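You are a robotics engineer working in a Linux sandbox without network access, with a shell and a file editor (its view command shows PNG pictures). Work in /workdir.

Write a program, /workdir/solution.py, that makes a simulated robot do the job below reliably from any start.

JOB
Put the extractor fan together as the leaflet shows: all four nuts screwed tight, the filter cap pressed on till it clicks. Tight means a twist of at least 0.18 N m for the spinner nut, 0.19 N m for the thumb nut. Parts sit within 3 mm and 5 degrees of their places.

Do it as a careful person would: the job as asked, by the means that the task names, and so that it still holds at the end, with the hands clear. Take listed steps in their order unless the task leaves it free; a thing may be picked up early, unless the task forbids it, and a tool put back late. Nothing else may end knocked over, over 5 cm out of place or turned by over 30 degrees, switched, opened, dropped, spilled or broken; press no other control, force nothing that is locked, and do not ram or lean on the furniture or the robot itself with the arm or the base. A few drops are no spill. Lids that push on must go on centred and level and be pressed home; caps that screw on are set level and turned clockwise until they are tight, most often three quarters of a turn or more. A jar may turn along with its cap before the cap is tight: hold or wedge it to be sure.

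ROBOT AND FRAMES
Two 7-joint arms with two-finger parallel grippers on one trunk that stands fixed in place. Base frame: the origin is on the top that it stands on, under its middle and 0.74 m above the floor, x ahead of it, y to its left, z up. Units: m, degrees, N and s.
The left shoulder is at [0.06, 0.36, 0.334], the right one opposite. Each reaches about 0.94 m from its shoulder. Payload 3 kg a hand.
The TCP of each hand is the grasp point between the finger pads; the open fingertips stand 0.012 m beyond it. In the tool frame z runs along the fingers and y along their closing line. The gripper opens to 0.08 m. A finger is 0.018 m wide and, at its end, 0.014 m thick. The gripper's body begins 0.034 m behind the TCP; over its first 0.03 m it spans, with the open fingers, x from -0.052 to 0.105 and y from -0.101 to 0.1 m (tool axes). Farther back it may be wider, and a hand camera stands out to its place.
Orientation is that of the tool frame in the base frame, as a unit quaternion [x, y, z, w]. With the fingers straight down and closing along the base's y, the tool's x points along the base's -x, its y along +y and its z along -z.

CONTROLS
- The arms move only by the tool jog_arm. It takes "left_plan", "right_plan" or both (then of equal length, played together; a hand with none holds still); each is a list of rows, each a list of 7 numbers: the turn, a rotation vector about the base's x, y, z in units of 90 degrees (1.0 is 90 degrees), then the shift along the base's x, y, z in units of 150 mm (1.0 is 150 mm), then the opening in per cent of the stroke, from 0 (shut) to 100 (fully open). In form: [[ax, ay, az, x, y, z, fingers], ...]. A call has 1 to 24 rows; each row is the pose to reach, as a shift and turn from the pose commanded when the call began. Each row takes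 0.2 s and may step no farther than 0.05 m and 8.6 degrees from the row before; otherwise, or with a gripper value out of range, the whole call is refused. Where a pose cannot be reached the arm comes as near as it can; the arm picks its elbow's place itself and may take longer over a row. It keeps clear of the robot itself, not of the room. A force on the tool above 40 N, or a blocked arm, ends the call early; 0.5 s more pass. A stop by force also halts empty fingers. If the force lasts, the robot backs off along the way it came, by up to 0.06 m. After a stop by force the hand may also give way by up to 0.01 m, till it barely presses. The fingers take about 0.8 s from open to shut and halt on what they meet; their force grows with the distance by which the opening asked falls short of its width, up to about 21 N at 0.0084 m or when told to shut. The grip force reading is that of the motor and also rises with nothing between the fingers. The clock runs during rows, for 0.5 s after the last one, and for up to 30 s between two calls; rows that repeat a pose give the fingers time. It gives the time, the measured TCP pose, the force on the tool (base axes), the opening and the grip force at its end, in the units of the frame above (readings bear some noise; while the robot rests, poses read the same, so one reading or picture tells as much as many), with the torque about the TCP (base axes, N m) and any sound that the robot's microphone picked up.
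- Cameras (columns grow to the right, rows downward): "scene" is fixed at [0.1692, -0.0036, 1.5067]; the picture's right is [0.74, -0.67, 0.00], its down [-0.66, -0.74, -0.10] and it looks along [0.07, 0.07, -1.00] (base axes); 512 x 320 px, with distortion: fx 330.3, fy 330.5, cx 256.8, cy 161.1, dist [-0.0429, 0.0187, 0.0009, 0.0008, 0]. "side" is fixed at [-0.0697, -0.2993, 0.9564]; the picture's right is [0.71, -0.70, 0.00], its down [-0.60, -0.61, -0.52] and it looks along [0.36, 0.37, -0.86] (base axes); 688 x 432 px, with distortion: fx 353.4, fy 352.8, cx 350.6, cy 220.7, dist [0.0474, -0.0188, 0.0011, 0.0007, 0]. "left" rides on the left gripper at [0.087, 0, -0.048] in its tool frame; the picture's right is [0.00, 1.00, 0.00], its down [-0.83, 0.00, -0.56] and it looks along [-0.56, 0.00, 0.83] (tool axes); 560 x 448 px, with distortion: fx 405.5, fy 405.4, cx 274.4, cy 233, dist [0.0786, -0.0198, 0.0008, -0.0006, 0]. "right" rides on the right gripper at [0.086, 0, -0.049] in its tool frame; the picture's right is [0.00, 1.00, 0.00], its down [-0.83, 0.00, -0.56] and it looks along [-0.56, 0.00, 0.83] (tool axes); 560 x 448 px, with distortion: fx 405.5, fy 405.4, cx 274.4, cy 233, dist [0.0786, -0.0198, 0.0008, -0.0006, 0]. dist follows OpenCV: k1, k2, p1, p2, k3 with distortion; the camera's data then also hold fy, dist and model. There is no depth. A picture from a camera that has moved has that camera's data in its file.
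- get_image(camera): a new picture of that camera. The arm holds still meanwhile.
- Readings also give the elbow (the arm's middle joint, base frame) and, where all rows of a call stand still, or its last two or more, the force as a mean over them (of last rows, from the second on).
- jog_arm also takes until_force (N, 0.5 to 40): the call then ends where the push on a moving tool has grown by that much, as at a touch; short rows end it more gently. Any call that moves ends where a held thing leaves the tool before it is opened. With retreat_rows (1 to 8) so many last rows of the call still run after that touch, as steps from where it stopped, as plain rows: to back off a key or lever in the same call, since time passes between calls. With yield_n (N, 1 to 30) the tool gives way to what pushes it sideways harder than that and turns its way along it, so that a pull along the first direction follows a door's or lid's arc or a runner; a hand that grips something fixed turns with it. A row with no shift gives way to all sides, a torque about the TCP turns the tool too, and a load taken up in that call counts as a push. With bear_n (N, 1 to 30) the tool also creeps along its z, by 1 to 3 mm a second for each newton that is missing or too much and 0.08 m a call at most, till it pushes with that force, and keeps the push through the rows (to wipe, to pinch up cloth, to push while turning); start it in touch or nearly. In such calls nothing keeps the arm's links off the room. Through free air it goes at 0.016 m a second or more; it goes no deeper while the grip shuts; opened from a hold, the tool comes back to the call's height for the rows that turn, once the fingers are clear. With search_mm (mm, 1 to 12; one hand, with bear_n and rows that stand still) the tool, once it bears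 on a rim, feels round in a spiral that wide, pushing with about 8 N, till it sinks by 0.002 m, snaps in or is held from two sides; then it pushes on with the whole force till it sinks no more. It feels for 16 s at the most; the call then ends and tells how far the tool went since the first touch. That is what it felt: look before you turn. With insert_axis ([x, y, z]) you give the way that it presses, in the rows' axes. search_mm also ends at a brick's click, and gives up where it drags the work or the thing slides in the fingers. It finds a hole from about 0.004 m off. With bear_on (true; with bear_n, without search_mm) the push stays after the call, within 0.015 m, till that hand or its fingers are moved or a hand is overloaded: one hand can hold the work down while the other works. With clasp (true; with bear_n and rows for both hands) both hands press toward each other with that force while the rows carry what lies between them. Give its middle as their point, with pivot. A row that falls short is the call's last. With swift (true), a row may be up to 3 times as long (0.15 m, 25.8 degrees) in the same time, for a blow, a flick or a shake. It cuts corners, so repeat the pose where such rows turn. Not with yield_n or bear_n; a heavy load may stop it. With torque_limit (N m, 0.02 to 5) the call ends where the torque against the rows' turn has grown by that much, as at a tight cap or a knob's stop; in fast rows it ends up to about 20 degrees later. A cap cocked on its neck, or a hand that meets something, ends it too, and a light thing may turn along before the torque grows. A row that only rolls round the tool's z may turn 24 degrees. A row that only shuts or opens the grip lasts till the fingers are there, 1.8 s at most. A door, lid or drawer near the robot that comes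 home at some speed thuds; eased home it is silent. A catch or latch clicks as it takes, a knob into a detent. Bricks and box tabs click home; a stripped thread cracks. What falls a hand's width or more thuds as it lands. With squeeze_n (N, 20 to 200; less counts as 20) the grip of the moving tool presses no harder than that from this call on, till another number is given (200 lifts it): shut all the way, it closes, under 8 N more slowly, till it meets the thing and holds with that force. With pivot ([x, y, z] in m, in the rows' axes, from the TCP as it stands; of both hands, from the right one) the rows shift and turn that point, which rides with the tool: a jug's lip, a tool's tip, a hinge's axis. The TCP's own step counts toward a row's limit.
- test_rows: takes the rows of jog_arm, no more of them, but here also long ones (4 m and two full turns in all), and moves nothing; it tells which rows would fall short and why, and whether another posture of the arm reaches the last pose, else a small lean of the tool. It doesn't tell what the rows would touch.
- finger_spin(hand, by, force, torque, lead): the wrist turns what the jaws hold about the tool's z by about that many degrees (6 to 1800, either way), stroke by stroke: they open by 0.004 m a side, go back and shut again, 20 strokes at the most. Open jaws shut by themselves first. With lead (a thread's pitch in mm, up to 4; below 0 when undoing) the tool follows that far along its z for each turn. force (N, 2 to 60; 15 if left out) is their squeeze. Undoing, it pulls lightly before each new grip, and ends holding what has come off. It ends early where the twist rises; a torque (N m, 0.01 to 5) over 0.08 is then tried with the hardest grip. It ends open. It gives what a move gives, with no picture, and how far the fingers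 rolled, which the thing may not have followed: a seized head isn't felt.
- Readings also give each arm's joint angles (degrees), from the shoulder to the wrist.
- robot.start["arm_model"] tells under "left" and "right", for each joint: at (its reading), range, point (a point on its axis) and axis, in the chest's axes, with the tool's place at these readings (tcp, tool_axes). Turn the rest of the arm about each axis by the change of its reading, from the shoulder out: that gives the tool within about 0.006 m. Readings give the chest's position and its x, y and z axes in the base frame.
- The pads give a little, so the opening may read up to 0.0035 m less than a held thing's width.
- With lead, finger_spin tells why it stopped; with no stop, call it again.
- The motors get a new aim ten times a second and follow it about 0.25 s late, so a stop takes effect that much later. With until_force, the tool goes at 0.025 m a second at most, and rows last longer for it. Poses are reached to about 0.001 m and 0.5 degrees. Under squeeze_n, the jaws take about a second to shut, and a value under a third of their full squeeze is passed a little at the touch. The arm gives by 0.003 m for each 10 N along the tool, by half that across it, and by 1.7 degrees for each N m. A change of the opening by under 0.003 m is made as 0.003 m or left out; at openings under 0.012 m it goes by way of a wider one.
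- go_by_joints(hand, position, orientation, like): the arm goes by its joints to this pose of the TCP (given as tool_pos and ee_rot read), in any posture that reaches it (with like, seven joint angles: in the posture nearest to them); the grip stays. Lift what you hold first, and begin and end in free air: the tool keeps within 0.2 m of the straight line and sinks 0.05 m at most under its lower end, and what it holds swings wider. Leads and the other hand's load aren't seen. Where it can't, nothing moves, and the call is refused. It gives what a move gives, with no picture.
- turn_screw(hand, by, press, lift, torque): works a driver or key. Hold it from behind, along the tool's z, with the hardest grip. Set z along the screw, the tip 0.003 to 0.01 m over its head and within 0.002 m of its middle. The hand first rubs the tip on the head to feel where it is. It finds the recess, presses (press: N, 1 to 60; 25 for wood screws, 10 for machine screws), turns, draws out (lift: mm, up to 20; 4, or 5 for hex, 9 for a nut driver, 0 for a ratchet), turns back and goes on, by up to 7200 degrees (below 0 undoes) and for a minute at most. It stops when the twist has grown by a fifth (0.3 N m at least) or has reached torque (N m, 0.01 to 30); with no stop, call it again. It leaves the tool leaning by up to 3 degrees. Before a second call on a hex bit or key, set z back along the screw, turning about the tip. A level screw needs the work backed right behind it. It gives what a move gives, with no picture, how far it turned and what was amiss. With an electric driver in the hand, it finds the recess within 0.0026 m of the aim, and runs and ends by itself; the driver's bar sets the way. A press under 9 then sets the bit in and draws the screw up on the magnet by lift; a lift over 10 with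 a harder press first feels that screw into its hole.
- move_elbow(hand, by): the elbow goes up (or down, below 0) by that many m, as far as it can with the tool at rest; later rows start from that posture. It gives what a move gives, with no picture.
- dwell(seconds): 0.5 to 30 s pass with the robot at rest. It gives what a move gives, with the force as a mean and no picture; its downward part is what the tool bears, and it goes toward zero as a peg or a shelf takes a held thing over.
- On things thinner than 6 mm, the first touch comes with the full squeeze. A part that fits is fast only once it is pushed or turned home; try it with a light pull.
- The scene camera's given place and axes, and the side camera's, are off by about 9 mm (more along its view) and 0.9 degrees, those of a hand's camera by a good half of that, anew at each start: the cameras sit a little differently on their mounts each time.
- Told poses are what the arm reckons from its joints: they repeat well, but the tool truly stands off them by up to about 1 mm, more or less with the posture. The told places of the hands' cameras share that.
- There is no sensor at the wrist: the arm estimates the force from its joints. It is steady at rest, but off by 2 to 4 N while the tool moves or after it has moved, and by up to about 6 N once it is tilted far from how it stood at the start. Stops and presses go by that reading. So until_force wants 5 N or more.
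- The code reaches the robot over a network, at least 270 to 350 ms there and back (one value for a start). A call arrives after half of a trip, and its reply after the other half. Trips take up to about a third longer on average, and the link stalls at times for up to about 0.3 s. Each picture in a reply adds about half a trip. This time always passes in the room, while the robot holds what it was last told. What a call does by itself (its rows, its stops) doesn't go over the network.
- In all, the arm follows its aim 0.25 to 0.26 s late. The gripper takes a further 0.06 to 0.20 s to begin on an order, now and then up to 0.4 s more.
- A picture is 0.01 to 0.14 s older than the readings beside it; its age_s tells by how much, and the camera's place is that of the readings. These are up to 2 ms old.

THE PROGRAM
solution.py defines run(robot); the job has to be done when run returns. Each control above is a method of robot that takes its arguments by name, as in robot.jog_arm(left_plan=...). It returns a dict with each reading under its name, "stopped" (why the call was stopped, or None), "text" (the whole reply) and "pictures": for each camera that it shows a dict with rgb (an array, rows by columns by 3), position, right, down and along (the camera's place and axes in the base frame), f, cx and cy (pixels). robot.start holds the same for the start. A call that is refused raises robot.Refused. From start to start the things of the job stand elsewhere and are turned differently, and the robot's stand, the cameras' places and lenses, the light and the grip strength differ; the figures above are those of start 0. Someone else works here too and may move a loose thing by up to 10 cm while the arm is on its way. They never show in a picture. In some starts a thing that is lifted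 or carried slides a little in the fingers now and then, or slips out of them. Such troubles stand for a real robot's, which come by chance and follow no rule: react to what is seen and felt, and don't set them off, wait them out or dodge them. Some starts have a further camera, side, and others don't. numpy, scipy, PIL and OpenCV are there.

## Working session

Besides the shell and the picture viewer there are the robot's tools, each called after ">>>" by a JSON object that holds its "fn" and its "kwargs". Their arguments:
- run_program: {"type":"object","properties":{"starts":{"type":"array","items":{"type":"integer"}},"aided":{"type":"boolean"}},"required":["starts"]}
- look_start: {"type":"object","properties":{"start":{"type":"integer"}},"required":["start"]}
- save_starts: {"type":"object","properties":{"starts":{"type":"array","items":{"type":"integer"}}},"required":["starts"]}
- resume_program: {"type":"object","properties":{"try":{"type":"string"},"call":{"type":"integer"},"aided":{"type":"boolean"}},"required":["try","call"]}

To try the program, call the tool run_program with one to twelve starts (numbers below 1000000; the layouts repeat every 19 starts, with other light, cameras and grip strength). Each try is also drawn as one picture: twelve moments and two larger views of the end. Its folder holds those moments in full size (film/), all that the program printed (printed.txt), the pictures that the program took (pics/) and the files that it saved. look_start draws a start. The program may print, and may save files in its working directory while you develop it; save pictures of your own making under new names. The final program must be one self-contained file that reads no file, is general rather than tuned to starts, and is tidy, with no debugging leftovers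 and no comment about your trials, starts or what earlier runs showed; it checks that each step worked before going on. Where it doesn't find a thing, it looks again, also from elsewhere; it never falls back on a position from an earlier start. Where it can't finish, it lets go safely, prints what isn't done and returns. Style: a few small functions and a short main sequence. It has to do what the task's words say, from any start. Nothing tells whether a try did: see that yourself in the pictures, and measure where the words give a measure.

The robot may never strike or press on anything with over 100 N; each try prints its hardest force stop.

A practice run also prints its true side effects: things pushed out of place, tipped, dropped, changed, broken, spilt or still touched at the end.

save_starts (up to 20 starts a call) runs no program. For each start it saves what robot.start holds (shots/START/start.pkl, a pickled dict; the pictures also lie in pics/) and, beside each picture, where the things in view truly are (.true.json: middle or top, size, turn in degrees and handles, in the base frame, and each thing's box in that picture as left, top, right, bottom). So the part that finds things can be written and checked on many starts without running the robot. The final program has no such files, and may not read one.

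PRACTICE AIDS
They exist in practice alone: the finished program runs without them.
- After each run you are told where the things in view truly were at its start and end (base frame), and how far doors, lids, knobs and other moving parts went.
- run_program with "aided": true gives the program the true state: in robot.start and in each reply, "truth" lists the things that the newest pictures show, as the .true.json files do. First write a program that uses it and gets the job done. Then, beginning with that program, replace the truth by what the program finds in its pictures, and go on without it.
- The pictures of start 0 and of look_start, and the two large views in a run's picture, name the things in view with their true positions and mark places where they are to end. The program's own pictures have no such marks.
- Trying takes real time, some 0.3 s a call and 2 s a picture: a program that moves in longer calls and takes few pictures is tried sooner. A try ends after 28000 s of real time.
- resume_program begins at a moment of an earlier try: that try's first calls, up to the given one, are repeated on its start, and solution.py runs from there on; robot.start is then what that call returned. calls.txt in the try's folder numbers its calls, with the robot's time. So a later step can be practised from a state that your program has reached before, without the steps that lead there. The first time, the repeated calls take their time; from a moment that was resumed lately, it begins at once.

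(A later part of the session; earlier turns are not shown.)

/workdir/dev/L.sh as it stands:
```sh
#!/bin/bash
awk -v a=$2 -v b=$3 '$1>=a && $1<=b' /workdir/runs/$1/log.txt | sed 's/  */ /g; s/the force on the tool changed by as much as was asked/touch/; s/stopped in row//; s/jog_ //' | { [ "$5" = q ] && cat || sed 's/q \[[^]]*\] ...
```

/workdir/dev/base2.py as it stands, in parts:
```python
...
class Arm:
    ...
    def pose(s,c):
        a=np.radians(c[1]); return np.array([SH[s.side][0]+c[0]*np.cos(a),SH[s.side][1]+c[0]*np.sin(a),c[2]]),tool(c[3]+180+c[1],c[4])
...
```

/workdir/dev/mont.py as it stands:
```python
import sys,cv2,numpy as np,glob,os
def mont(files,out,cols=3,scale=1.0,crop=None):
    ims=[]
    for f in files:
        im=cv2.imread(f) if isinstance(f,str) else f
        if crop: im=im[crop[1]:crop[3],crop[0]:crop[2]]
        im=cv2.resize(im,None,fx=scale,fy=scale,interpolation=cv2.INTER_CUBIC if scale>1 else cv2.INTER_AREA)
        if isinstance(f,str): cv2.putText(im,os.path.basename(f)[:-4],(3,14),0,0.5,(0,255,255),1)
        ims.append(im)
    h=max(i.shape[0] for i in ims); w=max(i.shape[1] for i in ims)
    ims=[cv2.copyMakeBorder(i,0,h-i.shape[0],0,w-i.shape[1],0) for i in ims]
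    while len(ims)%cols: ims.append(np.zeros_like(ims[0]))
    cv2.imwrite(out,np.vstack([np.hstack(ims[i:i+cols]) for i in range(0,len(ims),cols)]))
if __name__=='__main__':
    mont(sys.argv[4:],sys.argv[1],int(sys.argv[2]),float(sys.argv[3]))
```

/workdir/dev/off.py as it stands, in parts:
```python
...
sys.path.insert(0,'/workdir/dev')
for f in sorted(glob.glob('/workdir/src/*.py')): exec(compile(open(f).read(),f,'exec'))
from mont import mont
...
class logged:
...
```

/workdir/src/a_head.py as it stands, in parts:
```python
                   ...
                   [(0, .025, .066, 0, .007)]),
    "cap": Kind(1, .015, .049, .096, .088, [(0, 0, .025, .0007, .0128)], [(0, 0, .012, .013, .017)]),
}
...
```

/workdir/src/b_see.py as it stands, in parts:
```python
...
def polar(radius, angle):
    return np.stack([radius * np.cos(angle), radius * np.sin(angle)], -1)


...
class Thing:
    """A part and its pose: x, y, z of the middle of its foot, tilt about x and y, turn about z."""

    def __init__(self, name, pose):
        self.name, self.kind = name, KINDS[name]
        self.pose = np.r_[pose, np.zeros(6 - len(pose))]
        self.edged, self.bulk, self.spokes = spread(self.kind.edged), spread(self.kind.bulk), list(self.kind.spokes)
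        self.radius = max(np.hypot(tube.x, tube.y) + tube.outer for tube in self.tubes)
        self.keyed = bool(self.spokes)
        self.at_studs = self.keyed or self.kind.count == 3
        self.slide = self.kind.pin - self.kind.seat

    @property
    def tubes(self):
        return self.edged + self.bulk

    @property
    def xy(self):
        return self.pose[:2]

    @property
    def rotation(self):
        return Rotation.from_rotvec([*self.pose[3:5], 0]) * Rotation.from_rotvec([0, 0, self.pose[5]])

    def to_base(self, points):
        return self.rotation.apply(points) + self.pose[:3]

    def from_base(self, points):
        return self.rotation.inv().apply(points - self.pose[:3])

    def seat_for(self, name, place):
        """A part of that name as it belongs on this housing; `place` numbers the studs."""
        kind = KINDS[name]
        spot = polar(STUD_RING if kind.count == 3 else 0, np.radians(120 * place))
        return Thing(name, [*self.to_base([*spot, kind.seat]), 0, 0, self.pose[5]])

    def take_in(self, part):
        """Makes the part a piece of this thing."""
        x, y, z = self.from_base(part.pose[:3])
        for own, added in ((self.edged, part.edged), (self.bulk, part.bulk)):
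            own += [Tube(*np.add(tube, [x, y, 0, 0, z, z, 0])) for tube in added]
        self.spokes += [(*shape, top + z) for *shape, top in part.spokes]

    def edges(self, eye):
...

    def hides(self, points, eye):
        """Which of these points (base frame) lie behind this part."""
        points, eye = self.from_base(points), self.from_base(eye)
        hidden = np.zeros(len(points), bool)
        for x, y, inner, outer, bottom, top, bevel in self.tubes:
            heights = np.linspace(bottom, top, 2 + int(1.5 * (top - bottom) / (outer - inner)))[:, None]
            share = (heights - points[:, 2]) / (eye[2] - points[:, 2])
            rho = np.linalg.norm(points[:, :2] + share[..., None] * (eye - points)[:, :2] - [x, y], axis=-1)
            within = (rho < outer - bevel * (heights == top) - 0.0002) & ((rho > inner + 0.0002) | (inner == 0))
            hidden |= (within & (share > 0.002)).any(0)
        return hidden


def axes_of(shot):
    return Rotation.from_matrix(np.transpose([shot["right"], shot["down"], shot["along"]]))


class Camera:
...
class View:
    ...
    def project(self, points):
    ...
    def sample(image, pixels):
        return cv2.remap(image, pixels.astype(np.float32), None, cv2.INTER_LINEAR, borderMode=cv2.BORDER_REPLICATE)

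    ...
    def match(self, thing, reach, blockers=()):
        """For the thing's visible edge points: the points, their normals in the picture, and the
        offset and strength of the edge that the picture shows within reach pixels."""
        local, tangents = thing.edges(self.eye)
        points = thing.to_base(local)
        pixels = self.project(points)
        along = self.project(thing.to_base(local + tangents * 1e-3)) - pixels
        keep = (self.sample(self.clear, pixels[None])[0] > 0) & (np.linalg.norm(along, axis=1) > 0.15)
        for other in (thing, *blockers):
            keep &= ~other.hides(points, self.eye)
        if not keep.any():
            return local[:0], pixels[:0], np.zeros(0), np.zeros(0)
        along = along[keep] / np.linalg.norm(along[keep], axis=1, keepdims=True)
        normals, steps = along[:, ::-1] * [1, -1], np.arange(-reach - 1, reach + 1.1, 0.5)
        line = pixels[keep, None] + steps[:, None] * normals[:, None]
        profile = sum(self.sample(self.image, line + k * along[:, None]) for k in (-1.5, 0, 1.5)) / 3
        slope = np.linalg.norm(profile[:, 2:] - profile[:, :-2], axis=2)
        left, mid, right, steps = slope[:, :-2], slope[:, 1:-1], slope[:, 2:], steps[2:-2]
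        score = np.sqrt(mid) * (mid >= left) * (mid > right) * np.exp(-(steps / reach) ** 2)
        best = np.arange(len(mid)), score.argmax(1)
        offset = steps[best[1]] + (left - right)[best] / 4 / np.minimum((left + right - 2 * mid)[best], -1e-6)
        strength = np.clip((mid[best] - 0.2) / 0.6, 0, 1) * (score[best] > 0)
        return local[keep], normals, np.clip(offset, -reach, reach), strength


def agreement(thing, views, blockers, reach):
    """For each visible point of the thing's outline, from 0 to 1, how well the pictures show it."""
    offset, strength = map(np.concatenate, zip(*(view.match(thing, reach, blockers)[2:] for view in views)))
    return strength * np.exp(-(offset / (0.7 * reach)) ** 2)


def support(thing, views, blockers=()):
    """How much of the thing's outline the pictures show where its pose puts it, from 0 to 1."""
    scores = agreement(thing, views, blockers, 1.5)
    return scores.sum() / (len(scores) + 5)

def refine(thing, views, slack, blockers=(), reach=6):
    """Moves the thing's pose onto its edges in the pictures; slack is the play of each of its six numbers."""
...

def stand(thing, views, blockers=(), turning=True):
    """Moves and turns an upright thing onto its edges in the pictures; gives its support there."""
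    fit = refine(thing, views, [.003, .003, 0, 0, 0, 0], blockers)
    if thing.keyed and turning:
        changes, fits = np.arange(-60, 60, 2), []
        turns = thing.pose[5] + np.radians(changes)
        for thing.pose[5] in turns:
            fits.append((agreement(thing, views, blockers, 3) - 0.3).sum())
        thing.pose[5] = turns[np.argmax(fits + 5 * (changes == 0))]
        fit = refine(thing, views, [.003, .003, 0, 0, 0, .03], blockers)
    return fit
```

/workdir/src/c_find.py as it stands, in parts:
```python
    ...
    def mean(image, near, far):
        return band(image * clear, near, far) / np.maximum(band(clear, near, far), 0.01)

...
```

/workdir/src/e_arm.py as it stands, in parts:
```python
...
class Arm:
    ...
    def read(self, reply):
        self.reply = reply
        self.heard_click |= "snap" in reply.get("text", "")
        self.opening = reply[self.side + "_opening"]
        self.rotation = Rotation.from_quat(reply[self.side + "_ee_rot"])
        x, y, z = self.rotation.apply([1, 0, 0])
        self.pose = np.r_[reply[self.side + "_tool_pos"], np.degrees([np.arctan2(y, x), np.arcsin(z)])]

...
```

```bash
cd /workdir; bash dev/L.sh 022_start62 385 397 170; bash dev/L.sh 022_start69 440 448 170; bash dev/L.sh 022_start65 146 157 190 q | grep -v test:
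```

```text
 385 1311.0 l {'until_force': 8} [0.438 0.0575 0.093 ] w 0.0246 F [0.1, 0.4, 0.0]  [' 11 (left hand): touch']
 386 1312.3 . l [0.438 0.0575 0.093 ] w 0.0426 F [0.0, 0.4, 0.0]  
 387 1313.5 . l [0.4375 0.0569 0.1627] w 0.0426 F [0.8, 0.7, -2.3]  
 388 1313.5 LOC housing [ 0.361 0.0146 -1.5845] sup 0.62 n 2076 err [1. 0.6] dz 0.5 tilt 0 yaw 0.2
 388 1313.5 INSPECT thumb nut 6.2 0.45 err [0.8 0.6] dz 6.0 tilt 0
 389 1316.9 . l [0.4382 0.0582 0.1087] w 0.0426 F [1.0, 0.7, 0.8]  
 390 1320.1 l {'until_force': 8} [0.4382 0.0575 0.0898] w 0.0426 F [1.2, 0.4, -0.1]  
 391 1322.3 . l [0.4378 0.0575 0.0902] w 0.0248 F [0.5, 1.2, 3.2]  
 392 1324.1 . l [0.4378 0.0573 0.0901] w 0.0253 F [2.4, 0.7, 0.0]  
 393 1388.0 l fing {'by': 1700, 'lead': 1.0, 'torque': 0.22} [0.4377 0.0596 0.0864] w 0.0396 F [2.9, -0.7, -2.3]  ['fingers rolled: 1120.0', 'strokes: 7']
 394 1389.6 . l [0.4377 0.0596 0.0864] w 0.0426 F [2.8, -0.7, -2.3]  
 395 1390.9 . l [0.4377 0.0602 0.1562] w 0.0426 F [2.5, -0.1, -1.7]  
 396 1398.7 . l go_b [0.4377 0.06 0.1558] w 0.0426 F [0.0, 0.8, -3.3]  
 397 1398.7 LOC housing [ 0.3609 0.0158 -1.504 ] sup 0.14 n 1391 err [-13.1 -9.2] dz 0.5 tilt 0 yaw 7.8
 397 1398.7 INSPECT thumb nut None 0.15 err [-19. 1.7] dz 3.0 tilt 0
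 397 1398.7 MISHAP the thumb nut is not seen in its place

 440 1410.4 . l [ 0.4434 -0.0519 0.1082] w 0.0434 F [0.2, 0.4, 1.6]  
 441 1413.7 l {'until_force': 8} [ 0.4427 -0.0532 0.0894] w 0.0434 F [0.6, -1.1, 1.9]  
 442 1415.2 . l [ 0.442 -0.053 0.0894] w 0.0251 F [-1.6, -1.3, -0.4]  
 443 1417.4 . l [ 0.4432 -0.0528 0.0897] w 0.0254 F [1.2, -0.8, 0.6]  
 444 1480.2 l fing {'by': 1700, 'lead': 1.0, 'torque': 0.22} [ 0.4395 -0.0493 0.0871] w 0.0394 F [1.4, -0.4, 1.4]  ['fingers rolled: 1120.0', 'strokes: 7']
 445 1481.8 . l [ 0.4395 -0.0493 0.087 ] w 0.0434 F [1.2, -0.3, 1.4]  
 446 1483.2 . l [ 0.4398 -0.0491 0.1568] w 0.0434 F [-0.1, -0.8, 0.5]  
 447 1491.8 . l go_b [ 0.4398 -0.0494 0.1573] w 0.0434 F [0.9, -1.0, 0.3]  
 448 1491.8 LOC housing [ 0.4252 -0.1355 -0.7203] sup 0.43 n 1212 err [1.2 0.5] dz 0.5 tilt 0 yaw -1.3
 448 1491.8 INSPECT thumb nut None 0.16 err [ 2.4 -0.2] dz 3.0 tilt 0
 448 1491.8 MISHAP the thumb nut is not seen in its place

 146 345.1 PLAN spinner nut ('right', array([ 0.651, 79.297, 0.021, 80.703, -15. ]))
 152 345.1 PLAN spinner nut ('right', array([ 0.651, 79.297, 0.021, 80.703, -15. ]))
 153 356.6 . r [0.181 0.2795 0.1212] w 0.0447 F [-0.1, -2.4, -0.5] q [ 36 44 44 105 -20 42 -73] 
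 154 356.6 LOC spinner nut [0.1806 0.2807 0. ] sup 0.24 n 182 err [-0.4 0.7] dz 0.0 tilt 0
 155 359.4 . r [0.1811 0.28 0.0938] w 0.0447 F [0.9, -1.7, -1.1] q [ 38 46 42 104 -22 40 -73] 
 155 359.4 MISHAP the right arm did not get through: None
 156 361.4 . r [0.1806 0.2802 0.2309] w 0.0447 F [0.1, -2.0, -0.8] q [ 31 34 52 104 -14 53 -74] 
 156 361.4 MISHAP the right arm did not get through: None
 157 362.5 . r [0.1806 0.2803 0.2307] w 0.0447 F [0.1, -2.0, -0.9] q [ 31 34 52 103 -14 53 -74] 
 157 362.5 MISHAP the right arm did not get through: None
```

```bash
cd /workdir; bash dev/L.sh 022_start67 110 114 200;  bash dev/L.sh 022_start68 272 276 200; bash dev/L.sh 022_start68 102 106 200; bash dev/L.sh 022_start71 201 205 200;  bash dev/L.sh 022_start69 176 180 200; bash dev/L.sh 022_start70 224 228 200; bash dev/L.sh 022_start64 204 208 200; bash dev/L.sh 022_start66 408 412 200; grep -A1 "slipped" runs/022_start68/log.txt | cut -c1-100
```

```text
 110 270.3 r {'until_force': 8} [0.2186 0.0394 0.0279] w 0.0577 F [-2.4, 0.6, 1.8]  
 111 272.4 . r [0.2186 0.0394 0.028 ] w 0.0386 F [-2.3, 0.6, 1.8]  
 112 273.8 . r [0.219 0.0389 0.0528] w 0.0386 F [-1.5, 0.4, 2.1]  
 113 273.8 PLAN impeller ('right', array([ 0.436, 31.821, 0.064, 58.179, 0. ]))
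 114 277.4 r [ 0.3571 -0.0448 0.1359] w 0.0 F [-2.0, 2.2, 0.1]  [' 13 (right hand): the held thing left the tool']
 114 277.4 MISHAP the impeller slipped out of the fingers

 272 791.8 l {'until_force': 8} [0.3606 0.7056 0.0193] w 0.0353 F [-2.8, -1.1, -0.4]  
 273 793.0 . l [0.3605 0.7055 0.0192] w 0.0153 F [-2.7, -1.1, -0.5]  
 274 794.5 . l [0.3605 0.7059 0.0436] w 0.0153 F [-1.8, 1.1, 0.2]  
 275 794.5 PLAN sleeve ('left', array([ 0.456, -57.172, 0.065, -52.828, 0. ]))
 276 799.9 l [0.516 0.3883 0.143 ] w 0.0 F [-2.6, -1.3, -0.8]  ['heard: thud', ' 22 (left hand): the held thing left the tool']
 276 799.9 MISHAP the sleeve slipped out of the fingers

 102 273.1 LOC thumb nut [ 0.5022 0.0797 -0. ] sup 0.46 n 158 err [-1.8 0.7] dz -0.0 tilt 0
 103 274.7 . r [0.5021 0.0803 0.0358] w 0.043 F [-1.1, -1.4, -0.7]  
 104 277.9 r {'until_force': 8} [0.5021 0.0795 0.0156] w 0.043 F [-0.3, -1.0, -0.9]  
 105 279.7 . r [0.5022 0.0794 0.0158] w 0.0251 F [-0.4, -1.0, -0.9]  
 106 281.6 r [0.5022 0.0799 0.0412] w 0.0 F [-0.9, -1.6, -1.0]  [' 3 (right hand): the held thing left the tool']
 106 281.6 MISHAP the thumb nut slipped out of the fingers

 201 569.4 l {'until_force': 8} [0.4718 0.2584 0.0183] w 0.0347 F [-1.0, -2.5, 2.1]  
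 202 570.9 . l [0.4718 0.2584 0.0187] w 0.0152 F [-0.5, -2.1, 1.8]  
 203 572.3 . l [0.4723 0.258 0.0436] w 0.0152 F [0.0, -2.2, -1.0]  
 204 572.3 PLAN sleeve ('left', array([ 0.603, -55.186, 0.065, -44.814, 0. ]))
 205 575.8 l [0.4827 0.0712 0.0946] w 0.0 F [0.0, -1.3, 1.1]  [' 12 (left hand): the held thing left the tool']
 205 575.8 MISHAP the sleeve slipped out of the fingers

 176 547.5 r {'until_force': 8} [0.3007 0.1857 0.019 ] w 0.0353 F [-0.1, 0.3, -1.1]  
 177 549.0 . r [0.3007 0.1857 0.0191] w 0.0158 F [-0.1, 0.3, -1.0]  
 178 550.5 . r [0.3002 0.1853 0.0437] w 0.0158 F [-0.7, 0.1, 1.2]  
 179 550.5 PLAN sleeve ('right', array([ 0.464, 20.018, 0.065, -10.018, 0. ]))
 180 553.2 r [0.3758 0.1111 0.0444] w 0.0 F [2.4, -1.0, -0.3]  [' 7 (right hand): the held thing left the tool']
 180 553.2 MISHAP the sleeve slipped out of the fingers

 224 644.0 . l [0.3693 0.6483 0.0194] w 0.0153 F [-0.2, -1.3, -0.2]  
 225 645.4 . l [0.3696 0.6475 0.0434] w 0.0153 F [-0.6, -0.1, 0.0]  
 226 645.4 PLAN sleeve ('left', array([ 0.465, -39.939, 0.065, -50.061, 0. ]))
 227 652.2 . l [0.4961 0.2422 0.1116] w 0.0153 F [-0.1, -0.9, 1.2]  
 228 653.9 l [0.4628 0.1399 0.0815] w 0.0 F [0.5, -1.6, -1.0]  [' 5 (left hand): the held thing left the tool']
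 228 653.9 MISHAP the sleeve slipped out of the fingers

 204 571.4 l {'until_force': 8} [0.2398 0.4743 0.0268] w 0.0577 F [-1.9, -1.4, 1.8]  
 205 573.3 . l [0.2399 0.4743 0.0269] w 0.0392 F [-1.1, -1.2, 0.6]  
 206 574.8 . l [0.2407 0.4744 0.0521] w 0.0392 F [-0.4, -0.2, -1.0]  
 207 574.8 PLAN grille ('left', array([ 0.34 , 29.578, 0.027, -49.578, 35. ]))
 208 577.9 l [0.3557 0.5279 0.0513] w 0.0155 F [-1.3, -0.9, 1.1]  [' 10 (left hand): the held thing left the tool']
 208 577.9 MISHAP the grille slipped out of the fingers

 408 1415.8 l {'until_force': 8} [0.4716 0.5814 0.0152] w 0.0669 F [0.5, 0.6, 1.7]  
 409 1417.8 . l [0.4723 0.5819 0.0151] w 0.0486 F [0.8, -0.6, 1.0]  
 410 1419.2 . l [0.4713 0.5794 0.0404] w 0.0486 F [0.4, 0.9, -2.1]  
 411 1419.2 PLAN cap ('left', array([ 0.579, -51.841, 0.103, -48.159, 0. ]))
 412 1422.0 l [0.5181 0.5076 0.0683] w 0.006 F [0.3, 0.3, -1.0]  [' 8 (left hand): the held thing left the tool']
 412 1422.0 MISHAP the cap slipped out of the fingers

 106  281.6 MISHAP the thumb nut slipped out of the fingers
 107  287.2   . r jog_  [ 0.4178 -0.3918  0.4804] w 0.0 F [-2.2, -0.5, -0.5] q [-25 -13  17 109   2 
--
 137  365.5 MISHAP the thumb nut slipped out of the fingers
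 138  371.2   . r jog_  [ 0.4183 -0.392   0.4801] w 0.0 F [-0.9, -0.5, -1.7] q [-19 -13  12 109   1 
--
 276  799.9 MISHAP the sleeve slipped out of the fingers
 277  803.8   . l jog_  [0.3751 0.4872 0.4803] w 0.0 F [-3.4, -0.5, -0.1] q [-10 -16 -10 112  -1 118
```

```bash
cd /workdir; cat > dev/t25.py <<'E'
exec(open('/workdir/dev/off.py').read())
ims=[]
for s,ns in ((67,[144]),(68,[306]),(71,[304]),(62,[397]),(69,[448,232])):
    V=logged(f'runs/022_start{s}')
    for n in ns:
        v=V[n]; ims.append(v.shot['rgb'][...,::-1]); print(s,n,[(t['name'],t['centre'],t['tilt']) for t in v.e['truth'] if t['tilt']>2])
cv2.imwrite('tmp/a.png',np.vstack([np.hstack(ims[i:i+3]) for i in (0,3)]))
E
python3 dev/t25.py; bash dev/L.sh 022_start69 228 232 200;  bash dev/L.sh 022_start71 226 235 200; bash dev/L.sh 022_start71 290 304 170
```

```text
67 144 [('impeller', [0.324, -0.012, 0.033], 21)]
68 306 [('rubber sleeve', [0.459, 0.406, 0.009], 90)]
71 304 [('rubber sleeve', [0.472, -0.01, 0.055], 90)]
62 397 []
69 448 []
69 232 []
 228 670.4 PLAN sleeve ('left', array([ 0.416, -5.713, 0.019, -4.287, 0. ]))
 229 677.1 . l [0.4735 0.3187 0.1187] w 0.0347 F [1.2, -0.3, 1.0]  
 230 677.1 LOC sleeve [0.4735 0.3189 0. ] sup 0.82 n 114 err [ 0.5 -0.1] dz 0.0 tilt 0
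 231 679.0 . l [0.4736 0.3191 0.0593] w 0.0347 F [0.1, -1.2, 2.9]  
 232 679.0 LOC sleeve [0.4735 0.3189 0. ] sup 0.00 n 159 err [ 68.5 -58.1] dz 0.0 tilt 0
 232 679.0 MISHAP the sleeve is not where it was

 226 646.0 . r [ 0.4022 -0.1355 0.1361] w 0.08 F [3.3, -0.2, -0.6]  
 227 646.0 LOC housing [ 0.3978 -0.0473 -1.5204] sup 0.52 n 841 err [0.8 0.7] dz 0.5 tilt 0 yaw -0.1
 228 646.0 LOC housing [ 0.3978 -0.0476 -1.5902] sup 0.48 n 901 err [0.8 0.4] dz 0.5 tilt 0 yaw -4.1
 228 646.0 INSPECT sleeve None 0.29 err [ -82.9 -220.6] dz -47.0 tilt 90
 228 646.0 PLAN sleeve None
 229 653.1 . r [ 0.4188 -0.3912 0.4804] w 0.08 F [0.3, -1.1, 1.1]  
 230 653.1 PLAN sleeve ('left', array([ 0.417, -3.661, 0.019, -6.339, 0. ]))
 231 653.1 PLAN sleeve ('left', array([ 0.417, -3.661, 0.019, -6.339, 0. ]))
 232 660.1 . l [0.4768 0.3331 0.118 ] w 0.0347 F [-1.3, -1.2, 0.2]  
 233 660.1 LOC sleeve [0.4768 0.3331 0. ] sup 0.81 n 119 err [-0.2 0.1] dz 0.0 tilt 0
 234 661.9 . l [0.4767 0.3331 0.0597] w 0.0347 F [-1.3, -1.5, 0.2]  
 235 661.9 LOC sleeve [ 0.4771 0.333 -0. ] sup 0.84 n 163 err [0.1 0. ] dz -0.0 tilt 0

 290 764.2 LOC sleeve [0.3979 0.1238 4.533 ] sup 0.26 n 164 err [-2.1 1.8] dz -1.0 tilt 90
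 291 766.2 . l [0.3973 0.1238 0.0389] w 0.0347 F [-1.1, -0.4, 0.4]  
 292 769.5 l {'until_force': 8} [0.3984 0.124 0.0187] w 0.0347 F [0.2, -0.9, 1.1]  
 293 771.1 . l [0.3982 0.1237 0.0194] w 0.0179 F [-0.2, -1.7, 0.8]  
 294 772.5 . l [0.3976 0.1238 0.0437] w 0.0179 F [-2.3, -2.9, 0.3]  
 295 772.5 PLAN sleeve ('left', array([ 0.546, -41.156, 0.065, -48.844, 0. ]))
 296 776.6 . l [0.4713 0.0007 0.1377] w 0.0179 F [-0.8, -2.0, 0.2]  
 297 776.6 HELD sleeve err [0.3 2.9] dz -2.3 tilt 90
 297 776.6 LOC housing [ 0.3974 -0.0473 -1.515 ] sup 0.52 n 698 err [0.4 0.7] dz 0.5 tilt 0 yaw 0.2
 298 778.8 . l [0.4708 0.0006 0.1098] w 0.0179 F [-0.3, -1.1, 0.3]  
 299 780.7 l {'until_force': 8} [0.4709 0.0005 0.1029] w 0.0179 F [-0.7, -1.8, 0.8]  [' 6 (left hand): touch']
 300 794.3 l {'bear_n': 7, 'search_mm': 4} [ 0.4721 -0.0068 0.0661] w 0.0179 F [-0.4, -1.4, 2.3]  ['the left tool went since the first touch: [0.001, -0.007, -0.0369]', '
 301 796.1 l {'until_force': 8} [ 0.4722 -0.0067 0.0661] w 0.0179 F [-0.1, -1.4, 1.7]  [' 5 (left hand): touch']
 302 797.4 . l [ 0.4722 -0.0068 0.066 ] w 0.0347 F [0.0, -1.7, 1.0]  
 303 798.6 . l [ 0.472 -0.0064 0.1358] w 0.0347 F [0.1, -1.6, -0.2]  
 304 798.6 LOC housing [ 0.3981 -0.0464 -1.4967] sup 0.51 n 784 err [0.1 0.6] dz 0.5 tilt 0 yaw 0.2
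 304 798.6 INSPECT sleeve None 0.18 err [-1.1 13.2] dz -1.0 tilt 90
 304 798.6 MISHAP the sleeve is not seen in its place
```

View /workdir/tmp/a.png

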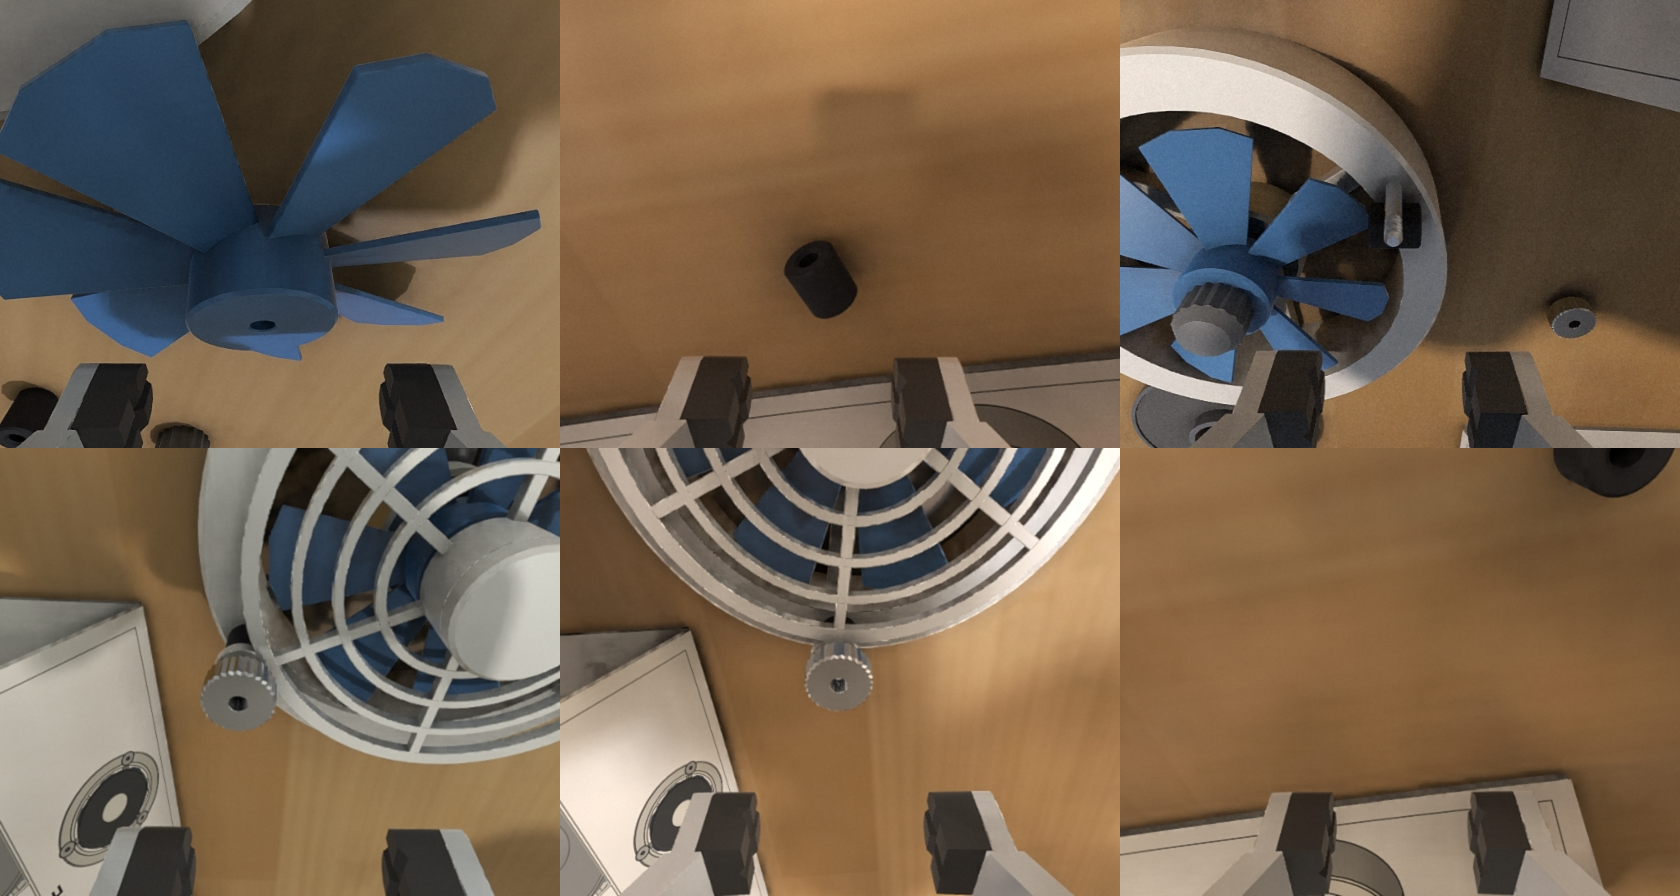

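```bash
cd /workdir; rm -rf src_v22; cp -r src src_v22; cat > dev/ed.py <<'E'
def sub(f,a,b,n=1):
    s=open(f).read(); assert s.count(a)>=1,(f,a); open(f,'w').write(s.replace(a,b) if n==0 else s.replace(a,b,n))
def between(f,a,b,new):
    s=open(f).read(); i=s.index(a); j=s.index(b,i+1) if b else len(s); open(f,'w').write(s[:i]+new+s[j:])
A,B,C,D,E,F=['/workdir/src/'+n for n in ('a_head.py','b_see.py','c_find.py','d_room.py','e_arm.py','f_job.py')]
E
python3 - <<'X'
exec(open('/workdir/dev/ed.py').read())
sub(A,'.096, .088, [(0, 0, .025','.096, .089, [(0, 0, .025')
sub(B,'''x, y, z of the middle of its foot, tilt about x and y, turn about z."""''','''x, y, z of the middle of its foot, tilt about its x and y, turn about the base's z."""''')
between(B,'''    @property
    def rotation''','    def to_base','''    @property
    def rotation(self):
        return Rotation.from_rotvec([0, 0, self.pose[5]]) * Rotation.from_rotvec([*self.pose[3:5], 0])

    @property
    def axis(self):
        return self.rotation.apply([0, 0, 1])

    @property
    def lying(self):
        return self.axis[2] < 0.5

    @property
    def handle(self):
        """The point at which the fingers take it."""
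        if self.lying:
            return self.to_base([0, 0, self.edged[0].top / 2]) + [0, 0, 0.004]
        return self.to_base([0, 0, self.kind.grip])

    def righting(self, heading, pitch):
        """The pitch at which it stands upright in a hand that takes it with this heading and pitch."""
        return pitch + (90 if self.lying else np.degrees(np.arcsin(self.axis[:2] @ polar(1, np.radians(heading)))))

''')
between(B,'    def hides(','def axes_of','''    def hides(self, points, eye):
        """Which of these points (base frame) lie behind this part."""
        points = self.from_base(points)
        rays, hidden = self.from_base(eye) - points, np.zeros(len(points), bool)
        square = (rays[:, :2] ** 2).sum(1)
        for x, y, inner, outer, bottom, top, bevel in self.tubes:
            off = points[:, :2] - [x, y]
            nearest = -(off * rays[:, :2]).sum(1) / square
            radii = np.array([[outer - 0.0002], [inner and inner + 0.0002]])
            half = np.sqrt(np.maximum((radii ** 2 - (off ** 2).sum(1)) / square + nearest ** 2, 0))
            ends = np.sort(np.maximum(([[bottom], [top - bevel * 0.7]] - points[:, 2]) / rays[:, 2], 0), axis=0)
            within = np.clip(nearest + half, *ends) - np.clip(nearest - half, *ends)
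            hidden |= within[0] - within[1] > 0.0005
        return hidden


''')
sub(B,'''        return local[keep], normals, np.clip(offset, -reach, reach), strength
''','''        return local[keep], normals, np.clip(offset, -reach, reach), strength

    def scan(self, thing, shifts, blockers):
        """For each of these shifts of the thing, how much contrast the picture has across its edges and not along."""
        local, normals = self.match(thing, 1, blockers)[:2]
        if len(local) < 20:
            return np.zeros(len(shifts))
        some = slice(None, None, len(local) // 100 + 1)
        pixels = self.project(thing.to_base(local[some]) + shifts[:, None])
        across, along = (np.abs(self.sample(self.image, pixels + 2.5 * way) - self.sample(self.image, pixels - 2.5 * way))
                         for way in (normals[some], normals[some, ::-1] * [1, -1]))
        return np.clip((across - along).max(2), -1, 1).mean(1)
''')
between(B,'def stand(',None,'''def stand(thing, views, blockers=(), turning=True):
    """Moves and turns the thing onto its edges in the pictures; gives its support there."""
    if thing.lying:
        return refine(thing, views, [.003, .003, 0, 0, 0, .2], blockers)
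    slack = [.003, .003, .003, .1, .1] if thing.pose[2] else [.003, .003, 0, 0, 0]
    fit = refine(thing, views, [*slack, 0], blockers)
    if thing.keyed and turning:
        changes, fits = np.arange(-60, 60, 2), []
        tilt, turns = thing.axis, thing.pose[5] + np.radians(changes)
        for turn in turns:
            thing.turn_to(turn)
            fits.append((agreement(thing, views, blockers, 3) - 0.3).sum())
        thing.turn_to(turns[np.argmax(fits + 5 * (changes == 0))])
        fit = refine(thing, views, [*slack, .03], blockers)
    return fit
'''.replace('tilt, turns = thing.axis, ','turns = '))
sub(B,'''    def to_base(self''','''    def turn_to(self, turn):
        """Turns it about its own axis."""
        self.pose[3:] = *Rotation.from_rotvec([0, 0, self.pose[5] - turn]).apply([*self.pose[3:5], 0])[:2], turn

    def to_base(self''')
X
grep -n "def refine" -A22 src/b_see.py | head -5
```

```text
229:def refine(thing, views, slack, blockers=(), reach=6):
230-    """Moves the thing's pose onto its edges in the pictures; slack is the play of each of its six numbers."""
231-    prior, slack = thing.pose.copy(), np.maximum(slack, 1e-7)
232-    for reach in (reach, reach, (reach + 1) // 2 + 0.5, 2, 1.5):
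233-        pose, rows = thing.pose.copy(), []
```

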